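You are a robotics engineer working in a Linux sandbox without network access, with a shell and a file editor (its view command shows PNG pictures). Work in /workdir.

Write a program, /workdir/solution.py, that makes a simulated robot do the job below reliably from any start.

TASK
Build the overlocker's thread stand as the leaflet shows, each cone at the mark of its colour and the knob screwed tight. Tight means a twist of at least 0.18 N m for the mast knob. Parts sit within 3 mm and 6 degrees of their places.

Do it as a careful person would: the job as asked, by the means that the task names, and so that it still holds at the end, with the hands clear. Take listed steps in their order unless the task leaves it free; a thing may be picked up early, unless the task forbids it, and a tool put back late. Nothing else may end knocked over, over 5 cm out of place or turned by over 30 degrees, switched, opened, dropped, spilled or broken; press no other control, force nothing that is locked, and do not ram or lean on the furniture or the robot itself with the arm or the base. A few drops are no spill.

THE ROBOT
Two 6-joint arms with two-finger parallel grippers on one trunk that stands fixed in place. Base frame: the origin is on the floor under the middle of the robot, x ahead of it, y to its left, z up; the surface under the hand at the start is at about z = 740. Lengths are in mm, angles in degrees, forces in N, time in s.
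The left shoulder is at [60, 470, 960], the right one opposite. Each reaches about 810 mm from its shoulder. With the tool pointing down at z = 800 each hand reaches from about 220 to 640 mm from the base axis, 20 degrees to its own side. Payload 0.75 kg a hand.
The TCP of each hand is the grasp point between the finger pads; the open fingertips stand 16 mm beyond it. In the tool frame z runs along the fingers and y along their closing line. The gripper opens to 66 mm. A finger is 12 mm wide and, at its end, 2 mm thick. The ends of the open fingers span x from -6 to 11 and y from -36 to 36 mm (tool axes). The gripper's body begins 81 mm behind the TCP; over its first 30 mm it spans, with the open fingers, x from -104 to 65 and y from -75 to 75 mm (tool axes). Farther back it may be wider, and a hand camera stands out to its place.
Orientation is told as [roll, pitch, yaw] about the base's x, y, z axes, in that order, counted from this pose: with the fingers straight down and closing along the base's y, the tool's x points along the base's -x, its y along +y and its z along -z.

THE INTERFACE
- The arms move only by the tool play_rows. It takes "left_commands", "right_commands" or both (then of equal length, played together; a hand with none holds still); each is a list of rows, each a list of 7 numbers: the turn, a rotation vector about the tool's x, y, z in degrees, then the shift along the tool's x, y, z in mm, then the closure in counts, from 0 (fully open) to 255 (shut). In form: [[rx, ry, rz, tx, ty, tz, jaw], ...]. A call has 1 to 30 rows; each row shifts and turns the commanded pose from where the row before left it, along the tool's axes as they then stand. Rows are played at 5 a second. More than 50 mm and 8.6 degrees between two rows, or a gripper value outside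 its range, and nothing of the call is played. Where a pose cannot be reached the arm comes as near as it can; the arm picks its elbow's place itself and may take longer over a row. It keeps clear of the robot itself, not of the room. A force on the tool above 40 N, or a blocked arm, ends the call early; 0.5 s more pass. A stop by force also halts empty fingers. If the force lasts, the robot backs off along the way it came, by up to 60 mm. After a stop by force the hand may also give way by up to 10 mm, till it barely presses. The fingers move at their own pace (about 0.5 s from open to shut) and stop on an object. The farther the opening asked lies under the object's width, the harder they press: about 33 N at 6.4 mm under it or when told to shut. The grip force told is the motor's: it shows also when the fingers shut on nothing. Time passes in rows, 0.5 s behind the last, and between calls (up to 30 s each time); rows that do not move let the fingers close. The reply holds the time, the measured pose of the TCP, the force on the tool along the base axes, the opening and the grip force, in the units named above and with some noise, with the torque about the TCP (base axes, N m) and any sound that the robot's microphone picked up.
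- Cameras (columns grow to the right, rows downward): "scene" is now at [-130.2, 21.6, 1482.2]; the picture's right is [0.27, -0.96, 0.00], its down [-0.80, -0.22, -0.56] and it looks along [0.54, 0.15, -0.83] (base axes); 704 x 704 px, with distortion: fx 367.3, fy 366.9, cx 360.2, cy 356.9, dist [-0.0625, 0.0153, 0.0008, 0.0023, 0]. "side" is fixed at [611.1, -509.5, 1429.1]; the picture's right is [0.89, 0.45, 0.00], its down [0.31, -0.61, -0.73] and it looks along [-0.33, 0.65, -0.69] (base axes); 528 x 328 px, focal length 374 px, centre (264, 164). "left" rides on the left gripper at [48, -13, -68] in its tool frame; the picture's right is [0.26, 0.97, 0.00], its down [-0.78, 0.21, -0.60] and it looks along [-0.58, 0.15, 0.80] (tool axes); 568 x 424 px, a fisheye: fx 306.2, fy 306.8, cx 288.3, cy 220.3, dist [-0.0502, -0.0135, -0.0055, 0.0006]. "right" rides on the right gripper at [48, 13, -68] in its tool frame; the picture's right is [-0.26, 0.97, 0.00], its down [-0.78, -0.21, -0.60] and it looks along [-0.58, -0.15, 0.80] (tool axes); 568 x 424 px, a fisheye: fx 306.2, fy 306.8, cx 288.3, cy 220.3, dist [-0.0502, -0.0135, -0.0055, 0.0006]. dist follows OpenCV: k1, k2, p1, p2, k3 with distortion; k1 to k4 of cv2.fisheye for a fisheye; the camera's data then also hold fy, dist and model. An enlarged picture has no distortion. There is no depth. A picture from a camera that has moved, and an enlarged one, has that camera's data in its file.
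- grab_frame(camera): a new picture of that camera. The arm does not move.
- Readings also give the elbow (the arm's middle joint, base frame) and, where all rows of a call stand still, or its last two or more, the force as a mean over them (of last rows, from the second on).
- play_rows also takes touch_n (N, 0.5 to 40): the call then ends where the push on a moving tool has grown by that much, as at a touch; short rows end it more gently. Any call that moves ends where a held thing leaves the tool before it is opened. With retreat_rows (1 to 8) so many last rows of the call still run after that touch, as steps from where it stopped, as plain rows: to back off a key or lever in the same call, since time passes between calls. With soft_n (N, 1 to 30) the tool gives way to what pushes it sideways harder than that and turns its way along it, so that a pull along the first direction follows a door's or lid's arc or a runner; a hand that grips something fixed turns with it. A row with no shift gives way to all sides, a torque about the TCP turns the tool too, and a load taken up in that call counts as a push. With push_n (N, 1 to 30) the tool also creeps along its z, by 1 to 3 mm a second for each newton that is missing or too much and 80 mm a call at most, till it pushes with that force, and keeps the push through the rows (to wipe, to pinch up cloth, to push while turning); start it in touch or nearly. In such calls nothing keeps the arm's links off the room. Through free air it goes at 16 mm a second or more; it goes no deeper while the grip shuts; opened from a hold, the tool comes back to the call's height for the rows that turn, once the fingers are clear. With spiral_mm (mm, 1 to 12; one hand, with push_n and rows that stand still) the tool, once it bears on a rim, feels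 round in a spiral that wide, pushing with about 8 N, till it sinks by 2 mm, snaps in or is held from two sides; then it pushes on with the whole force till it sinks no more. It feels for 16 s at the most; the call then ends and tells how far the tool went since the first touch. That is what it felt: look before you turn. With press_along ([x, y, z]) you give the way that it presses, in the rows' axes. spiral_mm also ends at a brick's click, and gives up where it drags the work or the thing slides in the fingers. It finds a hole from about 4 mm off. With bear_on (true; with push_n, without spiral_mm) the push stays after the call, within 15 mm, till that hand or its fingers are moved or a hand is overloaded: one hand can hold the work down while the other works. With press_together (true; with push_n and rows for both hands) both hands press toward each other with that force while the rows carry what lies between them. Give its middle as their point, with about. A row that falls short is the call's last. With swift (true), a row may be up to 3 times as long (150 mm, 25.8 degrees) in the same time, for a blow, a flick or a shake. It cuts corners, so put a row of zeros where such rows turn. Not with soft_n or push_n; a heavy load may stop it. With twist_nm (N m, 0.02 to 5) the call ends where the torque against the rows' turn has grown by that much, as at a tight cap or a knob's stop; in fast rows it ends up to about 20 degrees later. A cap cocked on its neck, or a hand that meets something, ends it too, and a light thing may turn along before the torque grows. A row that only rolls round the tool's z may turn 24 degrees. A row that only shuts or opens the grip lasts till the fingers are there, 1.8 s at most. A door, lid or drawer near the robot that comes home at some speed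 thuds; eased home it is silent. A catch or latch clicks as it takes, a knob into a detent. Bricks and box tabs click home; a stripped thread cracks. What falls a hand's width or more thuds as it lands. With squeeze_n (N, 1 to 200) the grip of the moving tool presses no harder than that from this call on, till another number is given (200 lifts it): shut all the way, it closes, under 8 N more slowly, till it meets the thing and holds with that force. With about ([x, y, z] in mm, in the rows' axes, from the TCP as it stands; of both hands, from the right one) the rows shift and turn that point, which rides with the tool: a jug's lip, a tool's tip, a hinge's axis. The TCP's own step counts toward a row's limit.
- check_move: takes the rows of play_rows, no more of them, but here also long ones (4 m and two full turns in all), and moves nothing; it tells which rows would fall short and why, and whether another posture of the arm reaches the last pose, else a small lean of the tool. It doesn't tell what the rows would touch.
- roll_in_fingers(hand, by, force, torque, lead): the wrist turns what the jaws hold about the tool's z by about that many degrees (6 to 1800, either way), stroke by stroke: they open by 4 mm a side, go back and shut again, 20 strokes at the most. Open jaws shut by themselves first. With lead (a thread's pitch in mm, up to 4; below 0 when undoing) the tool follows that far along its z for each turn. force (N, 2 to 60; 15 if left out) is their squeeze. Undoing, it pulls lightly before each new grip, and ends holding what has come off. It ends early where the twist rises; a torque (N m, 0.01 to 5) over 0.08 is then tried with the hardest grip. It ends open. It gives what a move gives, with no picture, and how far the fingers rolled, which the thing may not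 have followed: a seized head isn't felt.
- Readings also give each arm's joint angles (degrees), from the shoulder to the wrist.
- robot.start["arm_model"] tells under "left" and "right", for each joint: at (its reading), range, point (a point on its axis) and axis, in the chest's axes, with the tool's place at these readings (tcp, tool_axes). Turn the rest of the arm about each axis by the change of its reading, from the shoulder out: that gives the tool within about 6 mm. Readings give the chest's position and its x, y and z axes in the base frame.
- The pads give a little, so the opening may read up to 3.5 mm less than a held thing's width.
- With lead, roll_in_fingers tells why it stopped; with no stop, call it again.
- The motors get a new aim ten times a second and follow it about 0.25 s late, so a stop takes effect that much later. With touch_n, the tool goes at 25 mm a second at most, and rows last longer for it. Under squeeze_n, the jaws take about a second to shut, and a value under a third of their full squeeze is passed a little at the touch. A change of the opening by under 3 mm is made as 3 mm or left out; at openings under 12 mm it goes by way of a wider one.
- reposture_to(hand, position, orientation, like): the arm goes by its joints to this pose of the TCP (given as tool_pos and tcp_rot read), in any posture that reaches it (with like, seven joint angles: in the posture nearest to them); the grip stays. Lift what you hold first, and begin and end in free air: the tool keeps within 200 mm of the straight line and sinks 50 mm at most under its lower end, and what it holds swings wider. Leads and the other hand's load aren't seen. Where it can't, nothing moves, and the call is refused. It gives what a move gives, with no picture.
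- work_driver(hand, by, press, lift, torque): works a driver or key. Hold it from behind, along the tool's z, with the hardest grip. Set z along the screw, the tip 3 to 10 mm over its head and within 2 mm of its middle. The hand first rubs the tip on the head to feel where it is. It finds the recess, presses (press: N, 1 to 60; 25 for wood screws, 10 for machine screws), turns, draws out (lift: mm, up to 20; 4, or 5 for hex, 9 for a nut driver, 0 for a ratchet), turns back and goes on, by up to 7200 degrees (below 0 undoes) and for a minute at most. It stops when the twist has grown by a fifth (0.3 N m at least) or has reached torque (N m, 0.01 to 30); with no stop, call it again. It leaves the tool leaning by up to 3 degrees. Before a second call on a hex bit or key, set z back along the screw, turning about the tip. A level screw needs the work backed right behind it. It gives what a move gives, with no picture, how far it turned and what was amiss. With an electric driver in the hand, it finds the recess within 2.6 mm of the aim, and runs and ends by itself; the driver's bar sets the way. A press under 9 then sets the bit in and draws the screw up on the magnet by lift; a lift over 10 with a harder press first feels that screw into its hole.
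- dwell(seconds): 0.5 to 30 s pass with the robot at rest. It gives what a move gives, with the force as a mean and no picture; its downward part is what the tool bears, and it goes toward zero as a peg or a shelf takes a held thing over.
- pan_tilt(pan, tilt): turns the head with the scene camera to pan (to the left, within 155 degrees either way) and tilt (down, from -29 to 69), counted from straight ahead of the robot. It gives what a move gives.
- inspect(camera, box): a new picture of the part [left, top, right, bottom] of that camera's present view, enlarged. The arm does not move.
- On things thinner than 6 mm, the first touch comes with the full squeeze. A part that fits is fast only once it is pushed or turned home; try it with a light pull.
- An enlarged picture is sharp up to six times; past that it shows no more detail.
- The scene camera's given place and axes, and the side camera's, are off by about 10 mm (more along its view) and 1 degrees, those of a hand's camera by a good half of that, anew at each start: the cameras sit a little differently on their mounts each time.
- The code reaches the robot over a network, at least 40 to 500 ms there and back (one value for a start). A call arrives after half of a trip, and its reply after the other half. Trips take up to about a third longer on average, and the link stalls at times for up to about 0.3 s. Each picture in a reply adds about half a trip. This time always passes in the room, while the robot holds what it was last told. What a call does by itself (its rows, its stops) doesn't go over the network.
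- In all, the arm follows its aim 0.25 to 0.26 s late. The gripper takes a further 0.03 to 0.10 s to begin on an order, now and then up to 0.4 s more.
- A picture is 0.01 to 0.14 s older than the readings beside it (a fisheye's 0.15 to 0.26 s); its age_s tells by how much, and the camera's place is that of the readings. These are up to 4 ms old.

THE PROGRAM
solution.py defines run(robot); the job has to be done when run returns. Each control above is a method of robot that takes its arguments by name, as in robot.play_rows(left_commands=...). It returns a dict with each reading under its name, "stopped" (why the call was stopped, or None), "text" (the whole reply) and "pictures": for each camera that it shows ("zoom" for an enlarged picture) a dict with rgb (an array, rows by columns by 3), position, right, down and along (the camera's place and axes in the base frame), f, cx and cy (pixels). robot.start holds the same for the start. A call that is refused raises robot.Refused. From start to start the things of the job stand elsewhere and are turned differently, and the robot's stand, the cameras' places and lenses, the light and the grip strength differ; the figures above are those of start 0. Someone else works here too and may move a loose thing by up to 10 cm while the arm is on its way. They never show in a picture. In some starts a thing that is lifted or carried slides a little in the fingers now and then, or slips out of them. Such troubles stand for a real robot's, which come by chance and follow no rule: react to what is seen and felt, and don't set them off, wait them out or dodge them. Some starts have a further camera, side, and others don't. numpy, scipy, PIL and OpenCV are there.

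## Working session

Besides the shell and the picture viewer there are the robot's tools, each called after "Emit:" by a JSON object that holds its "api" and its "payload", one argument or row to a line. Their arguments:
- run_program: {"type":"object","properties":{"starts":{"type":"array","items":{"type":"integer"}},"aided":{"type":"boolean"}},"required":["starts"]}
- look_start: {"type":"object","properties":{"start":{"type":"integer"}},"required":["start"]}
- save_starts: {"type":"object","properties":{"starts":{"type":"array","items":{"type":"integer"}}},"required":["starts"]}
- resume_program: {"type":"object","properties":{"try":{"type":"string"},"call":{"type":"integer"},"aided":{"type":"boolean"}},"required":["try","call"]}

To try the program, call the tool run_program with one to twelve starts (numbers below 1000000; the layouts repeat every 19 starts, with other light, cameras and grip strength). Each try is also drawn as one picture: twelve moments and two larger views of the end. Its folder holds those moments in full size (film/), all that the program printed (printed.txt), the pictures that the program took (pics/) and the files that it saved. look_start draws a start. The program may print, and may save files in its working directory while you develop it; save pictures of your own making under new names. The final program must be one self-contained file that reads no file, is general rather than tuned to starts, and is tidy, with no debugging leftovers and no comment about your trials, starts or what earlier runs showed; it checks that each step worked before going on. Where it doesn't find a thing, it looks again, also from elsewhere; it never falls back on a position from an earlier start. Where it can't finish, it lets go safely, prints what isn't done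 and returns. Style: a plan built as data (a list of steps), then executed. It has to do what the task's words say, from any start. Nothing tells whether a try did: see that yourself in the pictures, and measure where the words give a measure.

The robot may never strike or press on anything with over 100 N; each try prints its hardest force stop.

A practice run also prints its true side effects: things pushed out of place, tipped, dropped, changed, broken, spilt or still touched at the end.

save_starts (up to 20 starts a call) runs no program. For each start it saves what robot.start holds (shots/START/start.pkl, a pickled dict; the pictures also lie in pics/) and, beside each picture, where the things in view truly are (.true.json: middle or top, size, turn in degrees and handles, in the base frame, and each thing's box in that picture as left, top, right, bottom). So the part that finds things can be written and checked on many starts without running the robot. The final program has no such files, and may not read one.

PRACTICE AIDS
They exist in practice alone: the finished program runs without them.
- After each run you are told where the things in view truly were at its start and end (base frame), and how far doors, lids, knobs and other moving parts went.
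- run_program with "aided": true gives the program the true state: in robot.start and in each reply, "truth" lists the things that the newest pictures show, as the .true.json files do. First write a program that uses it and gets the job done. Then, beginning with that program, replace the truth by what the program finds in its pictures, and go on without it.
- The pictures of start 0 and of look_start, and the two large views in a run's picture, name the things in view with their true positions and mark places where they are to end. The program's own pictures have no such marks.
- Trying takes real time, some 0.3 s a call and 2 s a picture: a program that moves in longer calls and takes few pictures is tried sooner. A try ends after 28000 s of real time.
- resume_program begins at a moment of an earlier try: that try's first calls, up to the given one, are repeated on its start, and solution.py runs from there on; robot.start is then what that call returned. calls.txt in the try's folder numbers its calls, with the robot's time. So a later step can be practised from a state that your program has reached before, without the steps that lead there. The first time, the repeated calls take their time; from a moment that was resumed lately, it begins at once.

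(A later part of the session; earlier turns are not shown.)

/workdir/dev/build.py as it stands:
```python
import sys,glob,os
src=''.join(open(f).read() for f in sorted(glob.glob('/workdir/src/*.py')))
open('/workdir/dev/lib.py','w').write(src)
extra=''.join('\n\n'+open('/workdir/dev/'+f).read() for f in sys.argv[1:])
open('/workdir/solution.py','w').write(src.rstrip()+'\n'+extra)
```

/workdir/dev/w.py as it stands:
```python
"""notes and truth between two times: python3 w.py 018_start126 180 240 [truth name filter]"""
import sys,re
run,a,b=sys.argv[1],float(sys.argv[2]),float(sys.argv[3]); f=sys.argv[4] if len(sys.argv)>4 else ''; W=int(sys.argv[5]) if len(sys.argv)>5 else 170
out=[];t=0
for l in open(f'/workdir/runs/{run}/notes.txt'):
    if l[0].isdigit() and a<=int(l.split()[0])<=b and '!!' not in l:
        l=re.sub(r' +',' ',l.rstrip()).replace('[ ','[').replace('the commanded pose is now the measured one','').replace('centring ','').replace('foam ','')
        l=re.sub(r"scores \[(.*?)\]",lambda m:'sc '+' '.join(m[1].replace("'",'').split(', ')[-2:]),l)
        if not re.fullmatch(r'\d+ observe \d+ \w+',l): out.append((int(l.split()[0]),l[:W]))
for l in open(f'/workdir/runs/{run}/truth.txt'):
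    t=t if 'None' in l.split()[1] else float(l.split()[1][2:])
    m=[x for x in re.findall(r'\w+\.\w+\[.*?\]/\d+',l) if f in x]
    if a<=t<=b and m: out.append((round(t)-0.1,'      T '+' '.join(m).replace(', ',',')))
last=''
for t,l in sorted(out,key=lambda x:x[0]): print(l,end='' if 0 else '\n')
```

Emit:
{"api": "run_program", "payload": {
  "starts": [175,176,177,178,179,180,181,182,183,184,185,186],
  "aided": true
}}

```text
start 175: the program ran to its end; ended at 988 s after 653 calls; force stops 0; side effects: none; picture: runs/027_start175/film.png
truly, at the start (base frame, mm): foam pad middle [509.0, -72.0, 753.0], turned -146.0 degrees; centring insert middle [410.0, -86.0, 769.0], turned -97.0 degrees; yellow overlock cone middle [492.0, 395.0, 801.0], turned -90.0 degrees; foam pad middle [561.0, -193.0, 751.0], turned -5.0 degrees; centring insert middle [334.0, -192.0, 769.0], turned -153.0 degrees; green overlock cone middle [356.0, 482.0, 801.0], turned -175.0 degrees; foam pad middle [454.0, -244.0, 751.0], turned -75.0 degrees; centring insert middle [267.0, -60.0, 769.0], turned -90.0 degrees; red overlock cone middle [506.0, 508.0, 801.0], turned -163.0 degrees; foam pad middle [425.0, -170.0, 753.0], turned -90.0 degrees; centring insert middle [330.0, -82.0, 769.0], turned -162.0 degrees; blue overlock cone middle [417.0, 405.0, 801.0], turned 82.0 degrees; square mast middle [352.0, 154.0, 765.0], turned 178.0 degrees; thread guide bar middle [280.0, 155.0, 765.0], turned -90.0 degrees; mast knob middle [333.0, 302.0, 759.0], turned -72.0 degrees; thread stand board middle [392.0, 155.0, 749.0], turned -90.0 degrees
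truly, at the end (base frame, mm): foam pad middle [451.0, 278.0, 767.0], turned -58.0 degrees; centring insert middle [456.0, 108.0, 792.0], turned -167.0 degrees; yellow overlock cone middle [451.0, 279.0, 824.0], turned -89.0 degrees; foam pad middle [457.0, 33.0, 767.0], turned 105.0 degrees; centring insert middle [456.0, 32.0, 792.0], turned -2.0 degrees; green overlock cone middle [452.0, 204.0, 824.0], turned 141.0 degrees; foam pad middle [454.0, 108.0, 767.0], turned -59.0 degrees; centring insert middle [451.0, 278.0, 792.0], turned -73.0 degrees; red overlock cone middle [455.0, 107.0, 824.0], turned 138.0 degrees; foam pad middle [453.0, 204.0, 767.0], turned -59.0 degrees; centring insert middle [453.0, 203.0, 792.0], turned 169.0 degrees; blue overlock cone middle [456.0, 32.0, 824.0], turned 83.0 degrees; square mast middle [454.0, 156.0, 869.0], turned 3.0 degrees; thread guide bar middle [454.0, 156.0, 959.0], turned -91.0 degrees; mast knob middle [454.0, 156.0, 975.0], turned -124.0 degrees; thread stand board middle [392.0, 155.0, 749.0], turned -90.0 degrees

start 176: the program ran to its end; ended at 1120 s after 810 calls; force stops 0; side effects: none; picture: runs/027_start176/film.png
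truly, at the start (base frame, mm): foam pad middle [462.0, -30.0, 753.0], turned -90.0 degrees; centring insert middle [287.0, -200.0, 765.0], turned -38.0 degrees; yellow overlock cone middle [457.0, 416.0, 801.0], turned 76.0 degrees; foam pad middle [463.0, -180.0, 753.0], turned -15.0 degrees; centring insert middle [283.0, -31.0, 769.0], turned 104.0 degrees; green overlock cone middle [361.0, 563.0, 801.0], turned 163.0 degrees; foam pad middle [367.0, -48.0, 753.0], turned 54.0 degrees; centring insert middle [217.0, -10.0, 769.0], turned -90.0 degrees; red overlock cone middle [473.0, 545.0, 801.0], turned -15.0 degrees; foam pad middle [368.0, -180.0, 753.0], turned 76.0 degrees; centring insert middle [250.0, -97.0, 769.0], turned -168.0 degrees; blue overlock cone middle [347.0, 445.0, 801.0], turned -90.0 degrees; square mast middle [302.0, 204.0, 765.0], turned 178.0 degrees; thread guide bar middle [230.0, 205.0, 765.0], turned -90.0 degrees; mast knob middle [285.0, 470.0, 759.0], turned -12.0 degrees; thread stand base middle [407.0, 205.0, 791.0], turned -90.0 degrees
truly, at the end (base frame, mm): foam pad middle [407.0, 253.0, 767.0], turned 45.0 degrees; centring insert middle [408.0, 82.0, 792.0], turned 110.0 degrees; yellow overlock cone middle [407.0, 328.0, 824.0], turned 17.0 degrees; foam pad middle [407.0, 83.0, 767.0], turned -131.0 degrees; centring insert middle [407.0, 254.0, 792.0], turned 149.0 degrees; green overlock cone middle [407.0, 253.0, 824.0], turned 89.0 degrees; foam pad middle [408.0, 328.0, 767.0], turned 158.0 degrees; centring insert middle [407.0, 328.0, 792.0], turned -105.0 degrees; red overlock cone middle [408.0, 158.0, 824.0], turned -74.0 degrees; foam pad middle [408.0, 157.0, 767.0], turned 135.0 degrees;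 centring insert middle [407.0, 157.0, 792.0], turned -123.0 degrees; blue overlock cone middle [408.0, 81.0, 824.0], turned -150.0 degrees; square mast middle [407.0, 205.0, 869.0], turned 3.0 degrees; thread guide bar middle [407.0, 205.0, 959.0], turned -93.0 degrees; mast knob middle [407.0, 205.0, 975.0], turned -124.0 degrees; thread stand base middle [407.0, 205.0, 791.0], turned -90.0 degrees

start 177: the program ran to its end; ended at 694 s after 403 calls; force stops 0; side effects: none; picture: runs/027_start177/film.png
truly, at the start (base frame, mm): foam pad middle [462.0, 70.0, 753.0], turned -90.0 degrees; centring insert middle [304.0, 141.0, 769.0], turned 14.0 degrees; yellow overlock cone middle [442.0, 545.0, 801.0], turned -90.0 degrees; foam pad middle [510.0, -22.0, 751.0], turned -136.0 degrees; centring insert middle [306.0, 40.0, 769.0], turned 177.0 degrees; green overlock cone middle [400.0, 684.0, 801.0], turned 148.0 degrees; foam pad middle [375.0, 70.0, 753.0], turned -90.0 degrees; centring insert middle [303.0, -64.0, 769.0], turned 56.0 degrees; red overlock cone middle [593.0, 655.0, 764.0], turned 108.0 degrees; foam pad middle [409.0, -28.0, 753.0], turned -157.0 degrees; centring insert middle [217.0, 5.0, 769.0], turned -90.0 degrees; blue overlock cone middle [367.0, 591.0, 801.0], turned 79.0 degrees; square mast middle [302.0, 304.0, 765.0], turned 177.0 degrees; thread guide bar middle [230.0, 305.0, 765.0], turned -90.0 degrees; mast knob middle [279.0, 476.0, 759.0], turned 51.0 degrees; thread stand base middle [407.0, 305.0, 791.0], turned -90.0 degrees
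truly, at the end (base frame, mm): foam pad middle [407.0, 353.0, 767.0], turned 135.0 degrees; centring insert middle [407.0, 428.0, 792.0], turned 74.0 degrees; yellow overlock cone middle [406.0, 428.0, 824.0], turned -106.0 degrees; foam pad middle [406.0, 182.0, 767.0], turned -15.0 degrees; centring insert middle [406.0, 257.0, 792.0], turned -169.0 degrees; green overlock cone middle [406.0, 353.0, 824.0], turned 73.0 degrees; foam pad middle [407.0, 428.0, 767.0], turned -105.0 degrees; centring insert middle [407.0, 182.0, 792.0], turned 70.0 degrees; red overlock cone middle [315.0, 790.0, 763.0], turned -83.0 degrees; foam pad middle [407.0, 256.0, 767.0], turned -58.0 degrees; centring insert middle [407.0, 353.0, 792.0], turned -150.0 degrees; blue overlock cone middle [367.0, 591.0, 801.0], turned 79.0 degrees; square mast middle [302.0, 304.0, 765.0], turned 176.0 degrees; thread guide bar middle [230.0, 305.0, 765.0], turned -90.0 degrees; mast knob middle [279.0, 476.0, 759.0], turned 51.0 degrees; thread stand base middle [407.0, 305.0, 791.0], turned -90.0 degrees
truly, parts that move: white sample box lid flap turns from 90 (shut) to 0 (open) degrees: 0 at the start, 0 to 0 on the way, 0 at the end; white sample box left lid wing turns from 90 (shut) to 0 (open) degrees: 0 at the start, 0 to 0 on the way, 0 at the end
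the red cone could not be fitted

start 178: the program ran to its end; ended at 951 s after 642 calls; force stops 0; side effects: none; picture: runs/027_start178/film.png
truly, at the start (base frame, mm): foam pad middle [458.0, -65.0, 753.0], turned 19.0 degrees; centring insert middle [305.0, -128.0, 769.0], turned 119.0 degrees; yellow overlock cone middle [384.0, 390.0, 801.0], turned 115.0 degrees; foam pad middle [508.0, -193.0, 752.0], turned 40.0 degrees; centring insert middle [294.0, -234.0, 769.0], turned 124.0 degrees; green overlock cone middle [291.0, 529.0, 801.0], turned 91.0 degrees; foam pad middle [375.0, -80.0, 753.0], turned -90.0 degrees; centring insert middle [278.0, -25.0, 769.0], turned 170.0 degrees; red overlock cone middle [465.0, 527.0, 801.0], turned 170.0 degrees; foam pad middle [375.0, -170.0, 753.0], turned -90.0 degrees; centring insert middle [374.0, -252.0, 765.0], turned -36.0 degrees; blue overlock cone middle [283.0, 361.0, 801.0], turned -151.0 degrees; square mast middle [302.0, 154.0, 765.0], turned 178.0 degrees; thread guide bar middle [230.0, 155.0, 765.0], turned -90.0 degrees; mast knob middle [258.0, 458.0, 759.0], turned 30.0 degrees; thread stand base middle [407.0, 155.0, 791.0], turned -90.0 degrees
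truly, at the end (base frame, mm): foam pad middle [407.0, 202.0, 767.0], turned 170.0 degrees; centring insert middle [407.0, 202.0, 792.0], turned 103.0 degrees; yellow overlock cone middle [407.0, 277.0, 824.0], turned 99.0 degrees; foam pad middle [407.0, 31.0, 767.0], turned 152.0 degrees; centring insert middle [407.0, 106.0, 792.0], turned -68.0 degrees; green overlock cone middle [407.0, 202.0, 824.0], turned 31.0 degrees; foam pad middle [407.0, 277.0, 767.0], turned 90.0 degrees; centring insert middle [407.0, 277.0, 792.0], turned -171.0 degrees; red overlock cone middle [407.0, 106.0, 824.0], turned 110.0 degrees; foam pad middle [407.0, 106.0, 767.0], turned 150.0 degrees; centring insert middle [407.0, 31.0, 792.0], turned 107.0 degrees; blue overlock cone middle [406.0, 30.0, 824.0], turned -106.0 degrees; square mast middle [407.0, 155.0, 869.0], turned 3.0 degrees; thread guide bar middle [407.0, 154.0, 959.0], turned -92.0 degrees; mast knob middle [407.0, 155.0, 975.0], turned -38.0 degrees; ribbon reel middle [567.0, -560.0, 749.0], turned -75.0 degrees

start 179: the program ran to its end; ended at 1060 s after 656 calls; force stops 0; side effects: none; picture: runs/027_start179/film.png
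truly, at the start (base frame, mm): foam pad middle [307.0, -148.0, 751.0], turned -81.0 degrees; centring insert middle [308.0, 24.0, 769.0], turned -46.0 degrees; yellow overlock cone middle [476.0, 466.0, 801.0], turned 75.0 degrees; foam pad middle [509.0, -137.0, 753.0], turned 138.0 degrees; centring insert middle [318.0, -70.0, 769.0], turned 119.0 degrees; green overlock cone middle [337.0, 638.0, 801.0], turned 168.0 degrees; foam pad middle [425.0, -39.0, 753.0], turned 180.0 degrees; centring insert middle [358.0, 105.0, 769.0], turned 119.0 degrees; red overlock cone middle [573.0, 732.0, 763.0], turned -15.0 degrees; foam pad middle [406.0, -114.0, 753.0], turned 171.0 degrees; centring insert middle [492.0, 28.0, 769.0], turned -105.0 degrees; blue overlock cone middle [390.0, 548.0, 801.0], turned 67.0 degrees; square mast middle [352.0, 254.0, 765.0], turned 176.0 degrees; thread guide bar middle [280.0, 255.0, 765.0], turned -90.0 degrees; mast knob middle [310.0, 503.0, 759.0], turned -57.0 degrees; thread stand board middle [392.0, 255.0, 749.0], turned -90.0 degrees
truly, at the end (base frame, mm): foam pad middle [457.0, 303.0, 767.0], turned 91.0 degrees; centring insert middle [457.0, 303.0, 792.0], turned -45.0 degrees; yellow overlock cone middle [457.0, 378.0, 824.0], turned 30.0 degrees; foam pad middle [457.0, 132.0, 767.0], turned -60.0 degrees; centring insert middle [457.0, 207.0, 792.0], turned 104.0 degrees; green overlock cone middle [457.0, 303.0, 824.0], turned 78.0 degrees; foam pad middle [457.0, 378.0, 767.0], turned -46.0 degrees; centring insert middle [457.0, 378.0, 792.0], turned 164.0 degrees; red overlock cone middle [457.0, 207.0, 824.0], turned -65.0 degrees; foam pad middle [457.0, 207.0, 767.0], turned 149.0 degrees;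 centring insert middle [457.0, 132.0, 792.0], turned -149.0 degrees; blue overlock cone middle [457.0, 132.0, 824.0], turned 60.0 degrees; square mast middle [419.0, 252.0, 789.0], turned 180.0 degrees; thread guide bar middle [456.0, 255.0, 883.0], turned -90.0 degrees; mast knob middle [310.0, 503.0, 759.0], turned -57.0 degrees; thread stand board middle [392.0, 255.0, 749.0], turned -90.0 degrees
truly, parts that move: white sample box left lid wing turns from 90 (shut) to 0 (open) degrees: 0 at the start, 0 to 0 on the way, 0 at the end
the guide bar could not be fitted

start 180: the program ran to its end; ended at 1253 s after 743 calls; force stops 0; side effects: none; picture: runs/027_start180/film.png
truly, at the start (base frame, mm): foam pad middle [392.0, -13.0, 753.0], turned -67.0 degrees; centring insert middle [386.0, -223.0, 769.0], turned -84.0 degrees; yellow overlock cone middle [542.0, 395.0, 801.0], turned -90.0 degrees; foam pad middle [507.0, -155.0, 753.0], turned 100.0 degrees; centring insert middle [492.0, -254.0, 765.0], turned 104.0 degrees; green overlock cone middle [510.0, 637.0, 763.0], turned -8.0 degrees; foam pad middle [475.0, -80.0, 753.0], turned -90.0 degrees; centring insert middle [317.0, -60.0, 769.0], turned -90.0 degrees; red overlock cone middle [591.0, 498.0, 801.0], turned 19.0 degrees; foam pad middle [580.0, -249.0, 750.0], turned -12.0 degrees; centring insert middle [376.0, -154.0, 769.0], turned -170.0 degrees; blue overlock cone middle [443.0, 462.0, 801.0], turned 104.0 degrees; square mast middle [402.0, 154.0, 765.0], turned 177.0 degrees; thread guide bar middle [330.0, 155.0, 765.0], turned -90.0 degrees; mast knob middle [395.0, 332.0, 759.0], turned 139.0 degrees; thread stand board middle [442.0,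 155.0, 749.0], turned -90.0 degrees
truly, at the end (base frame, mm): foam pad middle [507.0, 277.0, 767.0], turned 157.0 degrees; centring insert middle [507.0, 107.0, 792.0], turned 15.0 degrees; yellow overlock cone middle [507.0, 279.0, 824.0], turned -60.0 degrees; foam pad middle [507.0, 107.0, 767.0], turned -80.0 degrees; centring insert middle [507.0, 32.0, 792.0], turned -122.0 degrees; green overlock cone middle [508.0, 203.0, 824.0], turned -45.0 degrees; foam pad middle [507.0, 203.0, 767.0], turned 30.0 degrees; centring insert middle [507.0, 278.0, 792.0], turned -44.0 degrees; red overlock cone middle [507.0, 107.0, 824.0], turned -26.0 degrees; foam pad middle [506.0, 32.0, 767.0], turned 85.0 degrees; centring insert middle [507.0, 203.0, 792.0], turned -19.0 degrees; blue overlock cone middle [508.0, 31.0, 824.0], turned -151.0 degrees; square mast middle [507.0, 155.0, 869.0], turned 3.0 degrees; thread guide bar middle [507.0, 155.0, 959.0], turned 88.0 degrees; mast knob middle [507.0, 155.0, 975.0], turned 10.0 degrees

start 181: the program ran to its end; ended at 1449 s after 946 calls; force stops 0; side effects: none; picture: runs/027_start181/film.png
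truly, at the start (base frame, mm): foam pad middle [505.0, -193.0, 753.0], turned 80.0 degrees; centring insert middle [285.0, -263.0, 769.0], turned -35.0 degrees; yellow overlock cone middle [479.0, 334.0, 801.0], turned 1.0 degrees; foam pad middle [505.0, -271.0, 753.0], turned 86.0 degrees; centring insert middle [292.0, -195.0, 769.0], turned -90.0 degrees; green overlock cone middle [392.0, 452.0, 801.0], turned -150.0 degrees; foam pad middle [387.0, -125.0, 753.0], turned 175.0 degrees; centring insert middle [252.0, -90.0, 769.0], turned -90.0 degrees; red overlock cone middle [588.0, 466.0, 764.0], turned -29.0 degrees; foam pad middle [407.0, -206.0, 753.0], turned 20.0 degrees; centring insert middle [217.0, -195.0, 769.0], turned -90.0 degrees; blue overlock cone middle [357.0, 365.0, 801.0], turned 87.0 degrees; square mast middle [302.0, 104.0, 765.0], turned 176.0 degrees; thread guide bar middle [230.0, 105.0, 765.0], turned -90.0 degrees; mast knob middle [302.0, 246.0, 759.0], turned 179.0 degrees; thread stand base middle [407.0, 105.0, 791.0], turned -90.0 degrees
truly, at the end (base frame, mm): foam pad middle [408.0, 57.0, 767.0], turned -93.0 degrees; centring insert middle [408.0, -17.0, 792.0], turned 98.0 degrees; yellow overlock cone middle [407.0, 229.0, 824.0], turned 15.0 degrees; foam pad middle [407.0, -18.0, 767.0], turned 144.0 degrees; centring insert middle [408.0, 57.0, 792.0], turned 30.0 degrees; green overlock cone middle [407.0, 153.0, 824.0], turned 120.0 degrees; foam pad middle [408.0, 228.0, 767.0], turned 1.0 degrees; centring insert middle [408.0, 229.0, 792.0], turned -45.0 degrees; red overlock cone middle [409.0, 58.0, 824.0], turned -160.0 degrees; foam pad middle [408.0, 154.0, 767.0], turned 87.0 degrees; centring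 insert middle [407.0, 153.0, 792.0], turned -30.0 degrees; blue overlock cone middle [408.0, -18.0, 824.0], turned -18.0 degrees; square mast middle [407.0, 106.0, 869.0], turned 3.0 degrees; thread guide bar middle [407.0, 106.0, 959.0], turned -93.0 degrees; mast knob middle [407.0, 106.0, 975.0], turned 127.0 degrees; ribbon reel middle [567.0, -610.0, 749.0], turned -75.0 degrees

start 182: the program ran to its end; ended at 829 s after 544 calls; force stops 0; side effects: none; picture: runs/027_start182/film.png
truly, at the start (base frame, mm): foam pad middle [473.0, 42.0, 753.0], turned 28.0 degrees; centring insert middle [299.0, 138.0, 769.0], turned 162.0 degrees; yellow overlock cone middle [372.0, 514.0, 801.0], turned -94.0 degrees; foam pad middle [467.0, -88.0, 753.0], turned 117.0 degrees; centring insert middle [390.0, -6.0, 769.0], turned 61.0 degrees; green overlock cone middle [295.0, 683.0, 801.0], turned -71.0 degrees; foam pad middle [303.0, 11.0, 753.0], turned 152.0 degrees; centring insert middle [217.0, 90.0, 769.0], turned -90.0 degrees; red overlock cone middle [391.0, 618.0, 801.0], turned 71.0 degrees; foam pad middle [360.0, -83.0, 753.0], turned 70.0 degrees; centring insert middle [217.0, 5.0, 769.0], turned -90.0 degrees; blue overlock cone middle [278.0, 588.0, 801.0], turned 174.0 degrees; square mast middle [302.0, 304.0, 765.0], turned 178.0 degrees; thread guide bar middle [230.0, 305.0, 765.0], turned -90.0 degrees; mast knob middle [260.0, 478.0, 759.0], turned -39.0 degrees; thread stand base middle [407.0, 305.0, 791.0], turned -90.0 degrees
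truly, at the end (base frame, mm): foam pad middle [407.0, 353.0, 767.0], turned 121.0 degrees; centring insert middle [408.0, 428.0, 792.0], turned -138.0 degrees; yellow overlock cone middle [408.0, 428.0, 824.0], turned -140.0 degrees; foam pad middle [407.0, 182.0, 767.0], turned -24.0 degrees; centring insert middle [406.0, 182.0, 792.0], turned 75.0 degrees; green overlock cone middle [407.0, 352.0, 824.0], turned -161.0 degrees; foam pad middle [407.0, 429.0, 767.0], turned 105.0 degrees; centring insert middle [407.0, 353.0, 792.0], turned -151.0 degrees; red overlock cone middle [407.0, 257.0, 824.0], turned 26.0 degrees; foam pad middle [407.0, 257.0, 767.0], turned -89.0 degrees; centring insert middle [407.0, 257.0, 792.0], turned -136.0 degrees; blue overlock cone middle [407.0, 182.0, 824.0], turned 84.0 degrees; square mast middle [407.0, 305.0, 869.0], turned 3.0 degrees; thread guide bar middle [407.0, 305.0, 959.0], turned -92.0 degrees; mast knob middle [407.0, 305.0, 975.0], turned -120.0 degrees; thread stand base middle [407.0, 305.0, 791.0], turned -90.0 degrees
truly, parts that move: white sample box left lid wing turns from 90 (shut) to 0 (open) degrees: 0 at the start, 0 to 0 on the way, 0 at the end

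start 183: the program ran to its end; ended at 1081 s after 633 calls; force stops 0; side effects: none; picture: runs/027_start183/film.png
truly, at the start (base frame, mm): foam pad middle [494.0, -59.0, 753.0], turned -75.0 degrees; centring insert middle [295.0, -87.0, 769.0], turned 148.0 degrees; yellow overlock cone middle [496.0, 509.0, 801.0], turned 75.0 degrees; foam pad middle [514.0, -151.0, 751.0], turned -179.0 degrees; centring insert middle [292.0, -172.0, 769.0], turned 165.0 degrees; green overlock cone middle [325.0, 677.0, 763.0], turned 30.0 degrees; foam pad middle [375.0, -30.0, 753.0], turned -90.0 degrees; centring insert middle [275.0, 12.0, 769.0], turned -11.0 degrees; red overlock cone middle [468.0, 686.0, 763.0], turned -170.0 degrees; foam pad middle [375.0, -120.0, 753.0], turned -90.0 degrees; centring insert middle [374.0, -202.0, 765.0], turned 98.0 degrees; blue overlock cone middle [307.0, 456.0, 801.0], turned -92.0 degrees; square mast middle [302.0, 204.0, 765.0], turned 175.0 degrees; thread guide bar middle [230.0, 205.0, 765.0], turned -90.0 degrees; mast knob middle [241.0, 450.0, 759.0], turned 96.0 degrees; thread stand base middle [407.0, 205.0, 791.0], turned -90.0 degrees
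truly, at the end (base frame, mm): foam pad middle [407.0, 156.0, 767.0], turned -152.0 degrees; centring insert middle [406.0, 253.0, 792.0], turned 138.0 degrees; yellow overlock cone middle [407.0, 328.0, 824.0], turned 60.0 degrees; foam pad middle [407.0, 81.0, 767.0], turned -90.0 degrees; centring insert middle [407.0, 157.0, 792.0], turned 119.0 degrees; green overlock cone middle [406.0, 252.0, 824.0], turned -30.0 degrees; foam pad middle [407.0, 328.0, 767.0], turned 135.0 degrees; centring insert middle [407.0, 328.0, 792.0], turned 20.0 degrees; red overlock cone middle [406.0, 158.0, 824.0], turned 149.0 degrees; foam pad middle [407.0, 253.0, 767.0], turned 45.0 degrees; centring insert middle [407.0, 82.0, 792.0], turned -129.0 degrees; blue overlock cone middle [407.0, 81.0, 824.0], turned -152.0 degrees; square mast middle [407.0, 205.0, 869.0], turned 3.0 degrees; thread guide bar middle [407.0, 205.0, 959.0], turned -93.0 degrees; mast knob middle [407.0, 205.0, 975.0], turned 95.0 degrees; thread stand base middle [407.0, 205.0, 791.0], turned -90.0 degrees

start 184: the program ran to its end; ended at 967 s after 632 calls; force stops 0; side effects: none; picture: runs/027_start184/film.png
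truly, at the start (base frame, mm): foam pad middle [560.0, 42.0, 751.0], turned -55.0 degrees; centring insert middle [311.0, -77.0, 769.0], turned 135.0 degrees; yellow overlock cone middle [495.0, 520.0, 801.0], turned 98.0 degrees; foam pad middle [539.0, -52.0, 753.0], turned 149.0 degrees; centring insert middle [342.0, 5.0, 769.0], turned -90.0 degrees; green overlock cone middle [375.0, 777.0, 763.0], turned -160.0 degrees; foam pad middle [425.0, 70.0, 753.0], turned -90.0 degrees; centring insert middle [267.0, 90.0, 769.0], turned -90.0 degrees; red overlock cone middle [472.0, 644.0, 801.0], turned 164.0 degrees; foam pad middle [430.0, -87.0, 753.0], turned 94.0 degrees; centring insert middle [267.0, 5.0, 769.0], turned -90.0 degrees; blue overlock cone middle [397.0, 545.0, 801.0], turned -90.0 degrees; square mast middle [352.0, 304.0, 765.0], turned 176.0 degrees; thread guide bar middle [280.0, 305.0, 765.0], turned -90.0 degrees; mast knob middle [306.0, 506.0, 759.0], turned 30.0 degrees; thread stand base middle [457.0, 305.0, 791.0], turned -90.0 degrees
truly, at the end (base frame, mm): foam pad middle [457.0, 353.0, 767.0], turned 60.0 degrees; centring insert middle [457.0, 182.0, 792.0], turned 163.0 degrees; yellow overlock cone middle [458.0, 428.0, 824.0], turned 68.0 degrees; foam pad middle [457.0, 182.0, 767.0], turned 135.0 degrees; centring insert middle [456.0, 258.0, 792.0], turned -59.0 degrees; green overlock cone middle [458.0, 353.0, 824.0], turned 156.0 degrees; foam pad middle [458.0, 428.0, 767.0], turned -30.0 degrees; centring insert middle [457.0, 428.0, 792.0], turned -45.0 degrees; red overlock cone middle [456.0, 258.0, 824.0], turned 105.0 degrees; foam pad middle [457.0, 257.0, 767.0], turned 61.0 degrees; centring insert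 middle [458.0, 353.0, 792.0], turned -119.0 degrees; blue overlock cone middle [456.0, 183.0, 824.0], turned -166.0 degrees; square mast middle [457.0, 305.0, 869.0], turned 3.0 degrees; thread guide bar middle [457.0, 305.0, 959.0], turned -93.0 degrees; mast knob middle [457.0, 305.0, 975.0], turned 173.0 degrees; thread stand board middle [392.0, 305.0, 749.0], turned -90.0 degrees
truly, parts that move: white sample box left lid wing turns from 90 (shut) to 0 (open) degrees: 0 at the start, 0 to 0 on the way, 0 at the end

start 185: the program ran to its end; ended at 1146 s after 585 calls; force stops 0; side effects: none; picture: runs/027_start185/film.png
truly, at the start (base frame, mm): foam pad middle [566.0, -111.0, 750.0], turned -89.0 degrees; centring insert middle [342.0, -60.0, 769.0], turned -90.0 degrees; yellow overlock cone middle [508.0, 374.0, 801.0], turned -141.0 degrees; foam pad middle [556.0, -189.0, 752.0], turned 103.0 degrees; centring insert middle [325.0, -144.0, 769.0], turned 8.0 degrees; green overlock cone middle [368.0, 523.0, 801.0], turned 17.0 degrees; foam pad middle [425.0, -80.0, 753.0], turned -90.0 degrees; centring insert middle [312.0, -252.0, 765.0], turned -7.0 degrees; red overlock cone middle [513.0, 639.0, 763.0], turned 171.0 degrees; foam pad middle [405.0, -216.0, 753.0], turned -153.0 degrees; centring insert middle [267.0, -145.0, 769.0], turned -90.0 degrees; blue overlock cone middle [381.0, 390.0, 801.0], turned 24.0 degrees; square mast middle [352.0, 154.0, 765.0], turned 176.0 degrees; thread guide bar middle [280.0, 155.0, 765.0], turned -90.0 degrees; mast knob middle [310.0, 329.0, 759.0], turned 17.0 degrees; thread stand board middle [392.0, 155.0, 749.0], turned -90.0 degrees
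truly, at the end (base frame, mm): foam pad middle [458.0, 107.0, 767.0], turned 47.0 degrees; centring insert middle [457.0, 278.0, 792.0], turned -75.0 degrees; yellow overlock cone middle [456.0, 278.0, 824.0], turned -110.0 degrees; foam pad middle [457.0, 32.0, 767.0], turned -165.0 degrees; centring insert middle [458.0, 107.0, 792.0], turned -53.0 degrees; green overlock cone middle [458.0, 202.0, 824.0], turned -57.0 degrees; foam pad middle [457.0, 278.0, 767.0], turned 45.0 degrees; centring insert middle [457.0, 32.0, 792.0], turned 174.0 degrees; red overlock cone middle [457.0, 106.0, 824.0], turned 120.0 degrees; foam pad middle [458.0, 203.0, 767.0], turned -61.0 degrees; centring insert middle [457.0, 203.0, 792.0], turned -105.0 degrees; blue overlock cone middle [457.0, 32.0, 824.0], turned -79.0 degrees; square mast middle [457.0, 155.0, 869.0], turned 2.0 degrees; thread guide bar middle [457.0, 155.0, 959.0], turned -92.0 degrees; mast knob middle [457.0, 155.0, 975.0], turned -24.0 degrees; thread stand board middle [392.0, 155.0, 749.0], turned -90.0 degrees

start 186: the program ran to its end; ended at 957 s after 636 calls; force stops 0; side effects: none; picture: runs/027_start186/film.png
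truly, at the start (base frame, mm): foam pad middle [435.0, -16.0, 753.0], turned 105.0 degrees; centring insert middle [290.0, -25.0, 769.0], turned -11.0 degrees; yellow overlock cone middle [460.0, 416.0, 801.0], turned -164.0 degrees; foam pad middle [464.0, -193.0, 751.0], turned -168.0 degrees; centring insert middle [272.0, -94.0, 769.0], turned -46.0 degrees; green overlock cone middle [389.0, 580.0, 801.0], turned -34.0 degrees; foam pad middle [294.0, 52.0, 753.0], turned 14.0 degrees; centring insert middle [217.0, -10.0, 769.0], turned -90.0 degrees; red overlock cone middle [493.0, 527.0, 801.0], turned 57.0 degrees; foam pad middle [477.0, -107.0, 753.0], turned -164.0 degrees; centring insert middle [291.0, -172.0, 769.0], turned 20.0 degrees; blue overlock cone middle [320.0, 457.0, 801.0], turned -110.0 degrees; square mast middle [302.0, 204.0, 765.0], turned 178.0 degrees; thread guide bar middle [230.0, 205.0, 765.0], turned -90.0 degrees; mast knob middle [285.0, 344.0, 759.0], turned 4.0 degrees; thread stand base middle [407.0, 205.0, 791.0], turned -90.0 degrees
truly, at the end (base frame, mm): foam pad middle [407.0, 253.0, 767.0], turned -45.0 degrees; centring insert middle [407.0, 253.0, 792.0], turned 17.0 degrees; yellow overlock cone middle [408.0, 327.0, 824.0], turned 135.0 degrees; foam pad middle [407.0, 82.0, 767.0], turned 177.0 degrees; centring insert middle [407.0, 156.0, 792.0], turned -45.0 degrees; green overlock cone middle [406.0, 252.0, 824.0], turned -109.0 degrees; foam pad middle [408.0, 328.0, 767.0], turned 26.0 degrees; centring insert middle [408.0, 328.0, 792.0], turned -106.0 degrees; red overlock cone middle [407.0, 155.0, 824.0], turned -3.0 degrees; foam pad middle [407.0, 157.0, 767.0], turned -150.0 degrees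; centring insert middle [407.0, 81.0, 792.0], turned -174.0 degrees; blue overlock cone middle [408.0, 81.0, 824.0], turned -156.0 degrees; square mast middle [407.0, 205.0, 869.0], turned 3.0 degrees; thread guide bar middle [407.0, 205.0, 959.0], turned -93.0 degrees; mast knob middle [407.0, 205.0, 975.0], turned -48.0 degrees; ribbon reel middle [567.0, -510.0, 749.0], turned -75.0 degrees
```

```bash
cd /workdir/dev; python3 build.py >/dev/null; python3 rep.py 027 | cut -c1-900; grep -n "STEP 1[234]" ../runs/027_start179/notes.txt; grep -n "STEP 10" ../runs/027_start177/notes.txt
```

```text
== 027_start175 143 72 64 47 38 32 84 38 37 34 32 36 111 29 128 ['988 cpu 88.35']
   s0 t188 SLID [ 0.   0.   1.2 -3.5  1.1  0. ] | s3 t346 picked False foam pad | s6 t468 STOP the held thing left the tool | s8 t586 picked False yellow cone | s9 t617 picked False green cone | s11 t683 picked False blue cone | s12 t719x2 picked False mast | s12 t726 mast:LOST
== 027_start176 104 40 64 336 39 35 33 35 37 32 33 34 50 31 148 ['1120 cpu 76.69']
   s3 t370 foam pad: the right arm is held up | s3 t509 foam pad: the foam pad does not go in | s8 t759 picked False yellow cone | s14 t973 picked False knob | s14 t1092 STOP the held thing left the tool
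== 027_start177 167 50 46 38 37 39 34 35 33 37 ['694 cpu 77.85']
   s0 t182 foam pad: the fingers did not get to the foam pad | s0 t196 picked False foam pad | s10 t652x19 red cone: the left arm cannot reach its goal | s10 t670 GAVE UP the red cone could not be fitted
== 027_start178 133 40 56 53 40 35 45 36 32 31 36 36 111 48 144 ['951 cpu 74.10']
   s10 t576 picked False red cone
== 027_start179 102 61 52 70 31 31 30 32 31 35 110 82 39 ['1060 cpu 139.02']
   s1 t170 insert:LOST | s10 t555x2 STOP the held thing left the tool | s11 t668 blue cone: the blue cone does not show in the hand | s11 t682 STOP the held thing left the tool | s13 t813 confirm False guide bar | s13 t1039x10 guide bar: it is not to be found | s13 t1056 GAVE UP the guide bar could not be fitted
== 027_start180 245 46 79 160 45 41 42 60 35 76 36 38 44 46 193 ['1253 cpu 130.84']
   s0 t193 mast:LOST | s3 t470x2 foam pad: the foam pad has turned in the hand | s3 t490 picked False foam pad | s14 t1206 STOP the held thing left the tool
== 027_start181 134 286 252 46 42 73 39 46 39 46 73 42 51 31 176 ['1449 cpu 104.05']
   s1 t355 foam pad: the foam pad does not go in | s1 t399 foam pad: the foam pad has turned in the hand | s1 t422 picked False foam pad | s2 t558x2 foam pad: the foam pad has turned in the hand
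== 027_start182 128 33 61 74 33 33 32 28 33 32 33 34 44 29 143 ['829 cpu 85.80']
   s14 t688 picked False knob
== 027_start183 141 60 64 59 43 38 37 42 36 80 76 41 45 42 207 ['1080 cpu 90.04']
   s1 t218 insert:LOST | s14 t876 picked False knob
== 027_start184 125 35 36 122 31 37 32 32 29 129 43 32 42 30 152 ['967 cpu 81.67']
   s3 t307 foam pad: the foam pad has turned in the hand | s3 t328 picked False foam pad | s9 t589 green cone: the green cone does not show in the hand | s14 t818 picked False knob
== 027_start185 158 80 84 57 48 43 42 48 44 40 82 43 67 51 174 ['1145 cpu 77.05']
   s0 t132 bar:LOST
== 027_start186 131 41 71 91 42 36 30 93 38 32 32 35 51 29 140 ['957 cpu 79.44']
   s3 t318 foam pad: the fingers did not get to the foam pad | s7 t544 centring insert: the centring insert has turned in the hand
320:726 STEP 12 call 487
338:765 STEP 13 call 511
221:585 STEP 10 call 341
```

```bash
cd /workdir/dev; python3 w.py 027_start179 726 816 "a" 190 | grep -v "pad\|T cen" | head -60
```

```text
726 sight 90 blue cone 0.99/114 [-0.1 -0.1 0. 1.6 1.5 -0.1]
726 confirm True blue cone
726 STEP 12 call 487
726 PLAN mast 0 left from [-104. -2. 1.] tilt 60 [-12. 0. 151.] 30 None
731 observe 91 left knob:found[-148. 251. -4.]/1 target [0.1 0.5 -0.1 0.5 -1.2 -2.1]
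734 slide 20 by 57 err [-0.3 2. 1.1] q [0 -4 6 -4 -2 2] F [0 -1 4]
735 slide 30 by 5 err [-0.4 0. 0.5] q [1 -1 0 -1 1 1] F [-9 10 4]
736 slide 5 by 10 err [0.1 -0.2 0.6] q [0 0 -1 0 1 -2] F [2 -4 4]
      T squ.mast[351,254,765]/90
738 picked True mast w 11.20 grip 32.90
      T squ.mast[351,253,798]/90
739 slide 12 by 35 err [0.1 -0.6 -2.4] q [0 5 -3 1 0 -2] F [-2 2 -9]
      T squ.mast[460,205,1068]/55
      T squ.mast[458,256,915]/6
      T squ.mast[458,257,914]/6
754 measure 92 mast w 11.20 moved [0.8 1.2 0.7 0.3 -2.9 -5.7] sc 0.41/74 0.90/72 stand 0.92/39 [-0.3 1. 0.9] at [-5.8 4.1 44.6]
      T squ.mast[465,256,904]/5
755 slide 6 by 12 err [-0.6 1.2 -1.7] q [0 1 2 -1 1 1] F [-10 7 1]
      T squ.mast[466,254,903]/5
756 slide 6 by 2 err [0.5 -0. 0.2] q [-2 -1 -1 2 -3 -3] F [-6 6 2]
      T squ.mast[466,253,890]/5
758 slide 3 by 12 err [0.4 -1.3 -0.8] q [1 3 -3 3 1 -1] F [4 -1 5]
758 measure 93 mast w 11.20 moved [0.2 -0.1 0.1 -0.2 -0.6 -0.1] sc 0.92/72 0.95/43 stand 0.95/43 [-0.3 0.8 1. ] at [0. 0.4 20.7]
      T squ.mast[467,253,877]/6
759 slide 12 by 13 err [1.3 -0.8 -1.1] q [0 4 -3 -2 0 5] F [2 -2 5]
      T squ.mast[467,253,869]/6
761 slide 4 by 9 err [0.6 -0.3 1. ] q [0 0 0 -5 1 4] F [3 -2 6]
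      T squ.mast[466,251,869]/7
763 slide 8 by 20 err [0.4 -0.7 -0.1] q [1 2 -1 -1 1 2] F [10 -9 -7]
765 sight 94 mast 0.77/83 [1.1 -0.1 -1.3 0.4 1. -1.2]
765 confirm True mast
765 STEP 13 call 511
765 PLAN guide bar 0 left from [-177. 0. 2.] tilt 12 [0. 6. 17.] 38 None
770 observe 95 left target [0.3 0.8 -0. -1.9 1.6 0.7]
773 slide 20 by 56 err [-0.2 -1.4 1.5] q [2 0 -4 2 7 -4] F [2 -4 6]
774 slide 30 by 6 err [1.4 -1.4 -0.1] q [-2 2 -4 3 1 -4] F [2 -4 5]
775 slide 30 by 2 err [-1. -0.4 -0.6] q [2 0 2 -1 -2 3] F [6 -6 -8]
776 slide 5 by 10 err [-0.2 0.4 0.3] q [0 -2 3 -2 -3 0] F [2 -3 5]
      T gui.bar[279,255,765]/0
778 picked True guide bar w 19.20 grip 33.30
      T gui.bar[278,256,798]/0
780 slide 12 by 35 err [-1. 1.3 -2.3] q [0 2 3 -1 -4 2] F [-1 1 -10]
      T gui.bar[457,254,997]/1
      T gui.bar[456,254,997]/1
784 measure 96 guide bar w 19.20 moved [0.2 -0.2 -0.2 -0.1 0.2 -0.2] sc 0.95/93 0.91/85 stand 0.91/85 [-0.2 -0.1 0.1] at [-0.4 -0.6 228.5]
      T gui.bar[456,256,987]/1
786 slide 6 by 8 err [0.1 0.5 -1.7] q [-1 2 1 0 0 1] F [19 -13 4]
      T gui.bar[455,255,984]/1
787 slide 6 by 1 err [-0.9 0. -1.5] q [1 0 2 0 0 2] F [18 -13 4]
      T gui.bar[456,256,984]/1
788 slide 30 by 1 err [0.3 0.7 -0.3] q [-1 -1 2 1 -3 1] F [4 -4 -5]
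      T squ.mast[466,251,869]/6 gui.bar[458,254,980]/1
790 slide 3 by 20 err [1.9 -0.4 15.7] q [0 -14 -10 -2 4 -1] F [10 -7 24]
790 measure 97 guide bar w 19.20 moved [0.2 -0.1 0. -0. -0. 0. ] sc 0.95/93 1.00/84 stand 1.00/84 [0.2 -0.2 -0.2] at [1.7 -0.6 211.8]
      T squ.mast[419,252,791]/107 gui.bar[458,255,993]/1
      T squ.mast[419,252,789]/111 gui.bar[459,254,994]/1
      T gui.bar[459,254,993]/1
792 slide 8 by 13 err [0.2 0.3 -0.3] q [0 -1 2 -1 -2 0] F [0 1 -9]
792 measure 98 guide bar w 19.20 moved [0.2 0.1 0. -0. -0. -0. ] sc 0.96/93 0.87/89 stand 0.87/89 [0.5 0.2 -0.3] at [2. -0.6 225. ]
      T gui.bar[456,256,989]/0
```

```bash
cd /workdir/dev; python3 w.py 027_start177 585 660 cone 190 | head -50
```

```text
585 sight 70 green cone 0.93/135 [-0.1 -0.3 0. -0.5 -0.6 0.2]
585 confirm True green cone
585 STEP 10 call 341
585 PLAN red cone -48.00 left from [187. 352. -2.] tilt 100 [-8. 0. 56.] 65 [-1. -0. -0.1 -37.8 485.4 6.6]
594 observe 71 left target [-0.4 -0.3 -0.1 -2.6 -2.2 -3. ]
597 slide 20 by 51 err [-4. 1.4 -2.1] q [-2 -2 8 -2 -1 1] F [-14 -5 4]
598 slide 30 by 5 err [2.1 0.8 2.2] q [0 0 -4 1 0 -3] F [-17 -5 5]
600 slide 30 by 3 err [-2. 0.1 -2.3] q [0 -1 7 -1 -4 2] F [11 4 0]
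601 slide 5 by 8 err [1.4 -0.1 2.1] q [0 -1 -1 1 -1 -1] F [-18 -6 4]
602 slide 30 by 3 err [-1.2 1. -0.5] q [0 -1 2 -3 -1 3] F [0 0 3]
603 slide 30 by 2 err [0.7 -0.2 1. ] q [1 1 -4 0 3 0] F [-21 -6 3]
      T ove.cone[593,654,763]/96
605 picked True red cone w 46.80 grip 24.80
      T ove.cone[593,654,797]/97
606 slide 12 by 35 err [-0.6 0.1 -1.8] q [0 2 0 0 0 0] F [0 -1 -8]
      T ove.cone[317,791,801]/97
614 measure 72 red cone w 46.80 moved [0.1 0.5 0.2 0.4 0.8 -0.1] sc 0.83/69 0.00/0 stand 0.00/0 [0. 0. 0.] at [-37.3 485.9 43.5]
      T ove.cone[316,792,773]/97
616 slide 12 by 28 err [-0.4 0.1 0.4] q [-1 -1 1 0 -1 -1] F [2 2 5]
      T ove.cone[315,791,763]/96
618 slide 4 by 10 err [-1.1 0. 0. ] q [-1 1 -1 -1 4 1] F [-8 -9 5]
620 slide 8 by 20 err [-0.3 -0.5 -1.1] q [0 1 1 1 -1 1] F [0 0 -8]
622 PLAN red cone -48.00 left from [-91. 484. -1.] tilt 55 [-9. 0. 56.] 66 None
631 observe 73 left target [0. 0.7 0. -0.6 -1.8 0.2]
634 slide 20 by 56 err [1.5 1.3 -0.1] q [-1 3 0 14 2 -15] F [-3 -8 6]
636 slide 30 by 3 err [-0.1 0.9 -0.1] q [-1 1 -1 0 0 -1] F [-4 -8 5]
637 slide 5 by 10 err [0.3 0.3 0.7] q [1 -1 -1 -2 -1 4] F [-4 -8 6]
      T ove.cone[315,791,764]/96
639 picked True red cone w 47.50 grip 24.70
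      T ove.cone[315,789,797]/96
641 slide 12 by 35 err [-0.4 -1.6 -2.1] q [0 3 0 -2 2 -2] F [5 10 -11]
      T ove.cone[415,254,944]/9
      T ove.cone[410,257,891]/1
      T ove.cone[411,256,895]/2
652 measure 74 red cone w 44.70 moved [0.2 -0.5 0.1 -10.3 0.4 6.7] sc 0.45/110 0.99/105 stand 0.85/26 [-0.1 1. 0.1] at [5.9 -49.6 79.3]
652 PRINT red cone: the left arm cannot reach its goal
654 PRINT red cone: the left arm cannot reach its goal
      T ove.cone[411,255,895]/2
655 PRINT red cone: the left arm cannot reach its goal
656 PRINT red cone: the left arm cannot reach its goal
657 PRINT red cone: the left arm cannot reach its goal
658 PRINT red cone: the left arm cannot reach its goal
      T ove.cone[410,254,895]/2
659 PRINT red cone: the left arm cannot reach its goal
660 PRINT red cone: the left arm cannot reach its goal
```

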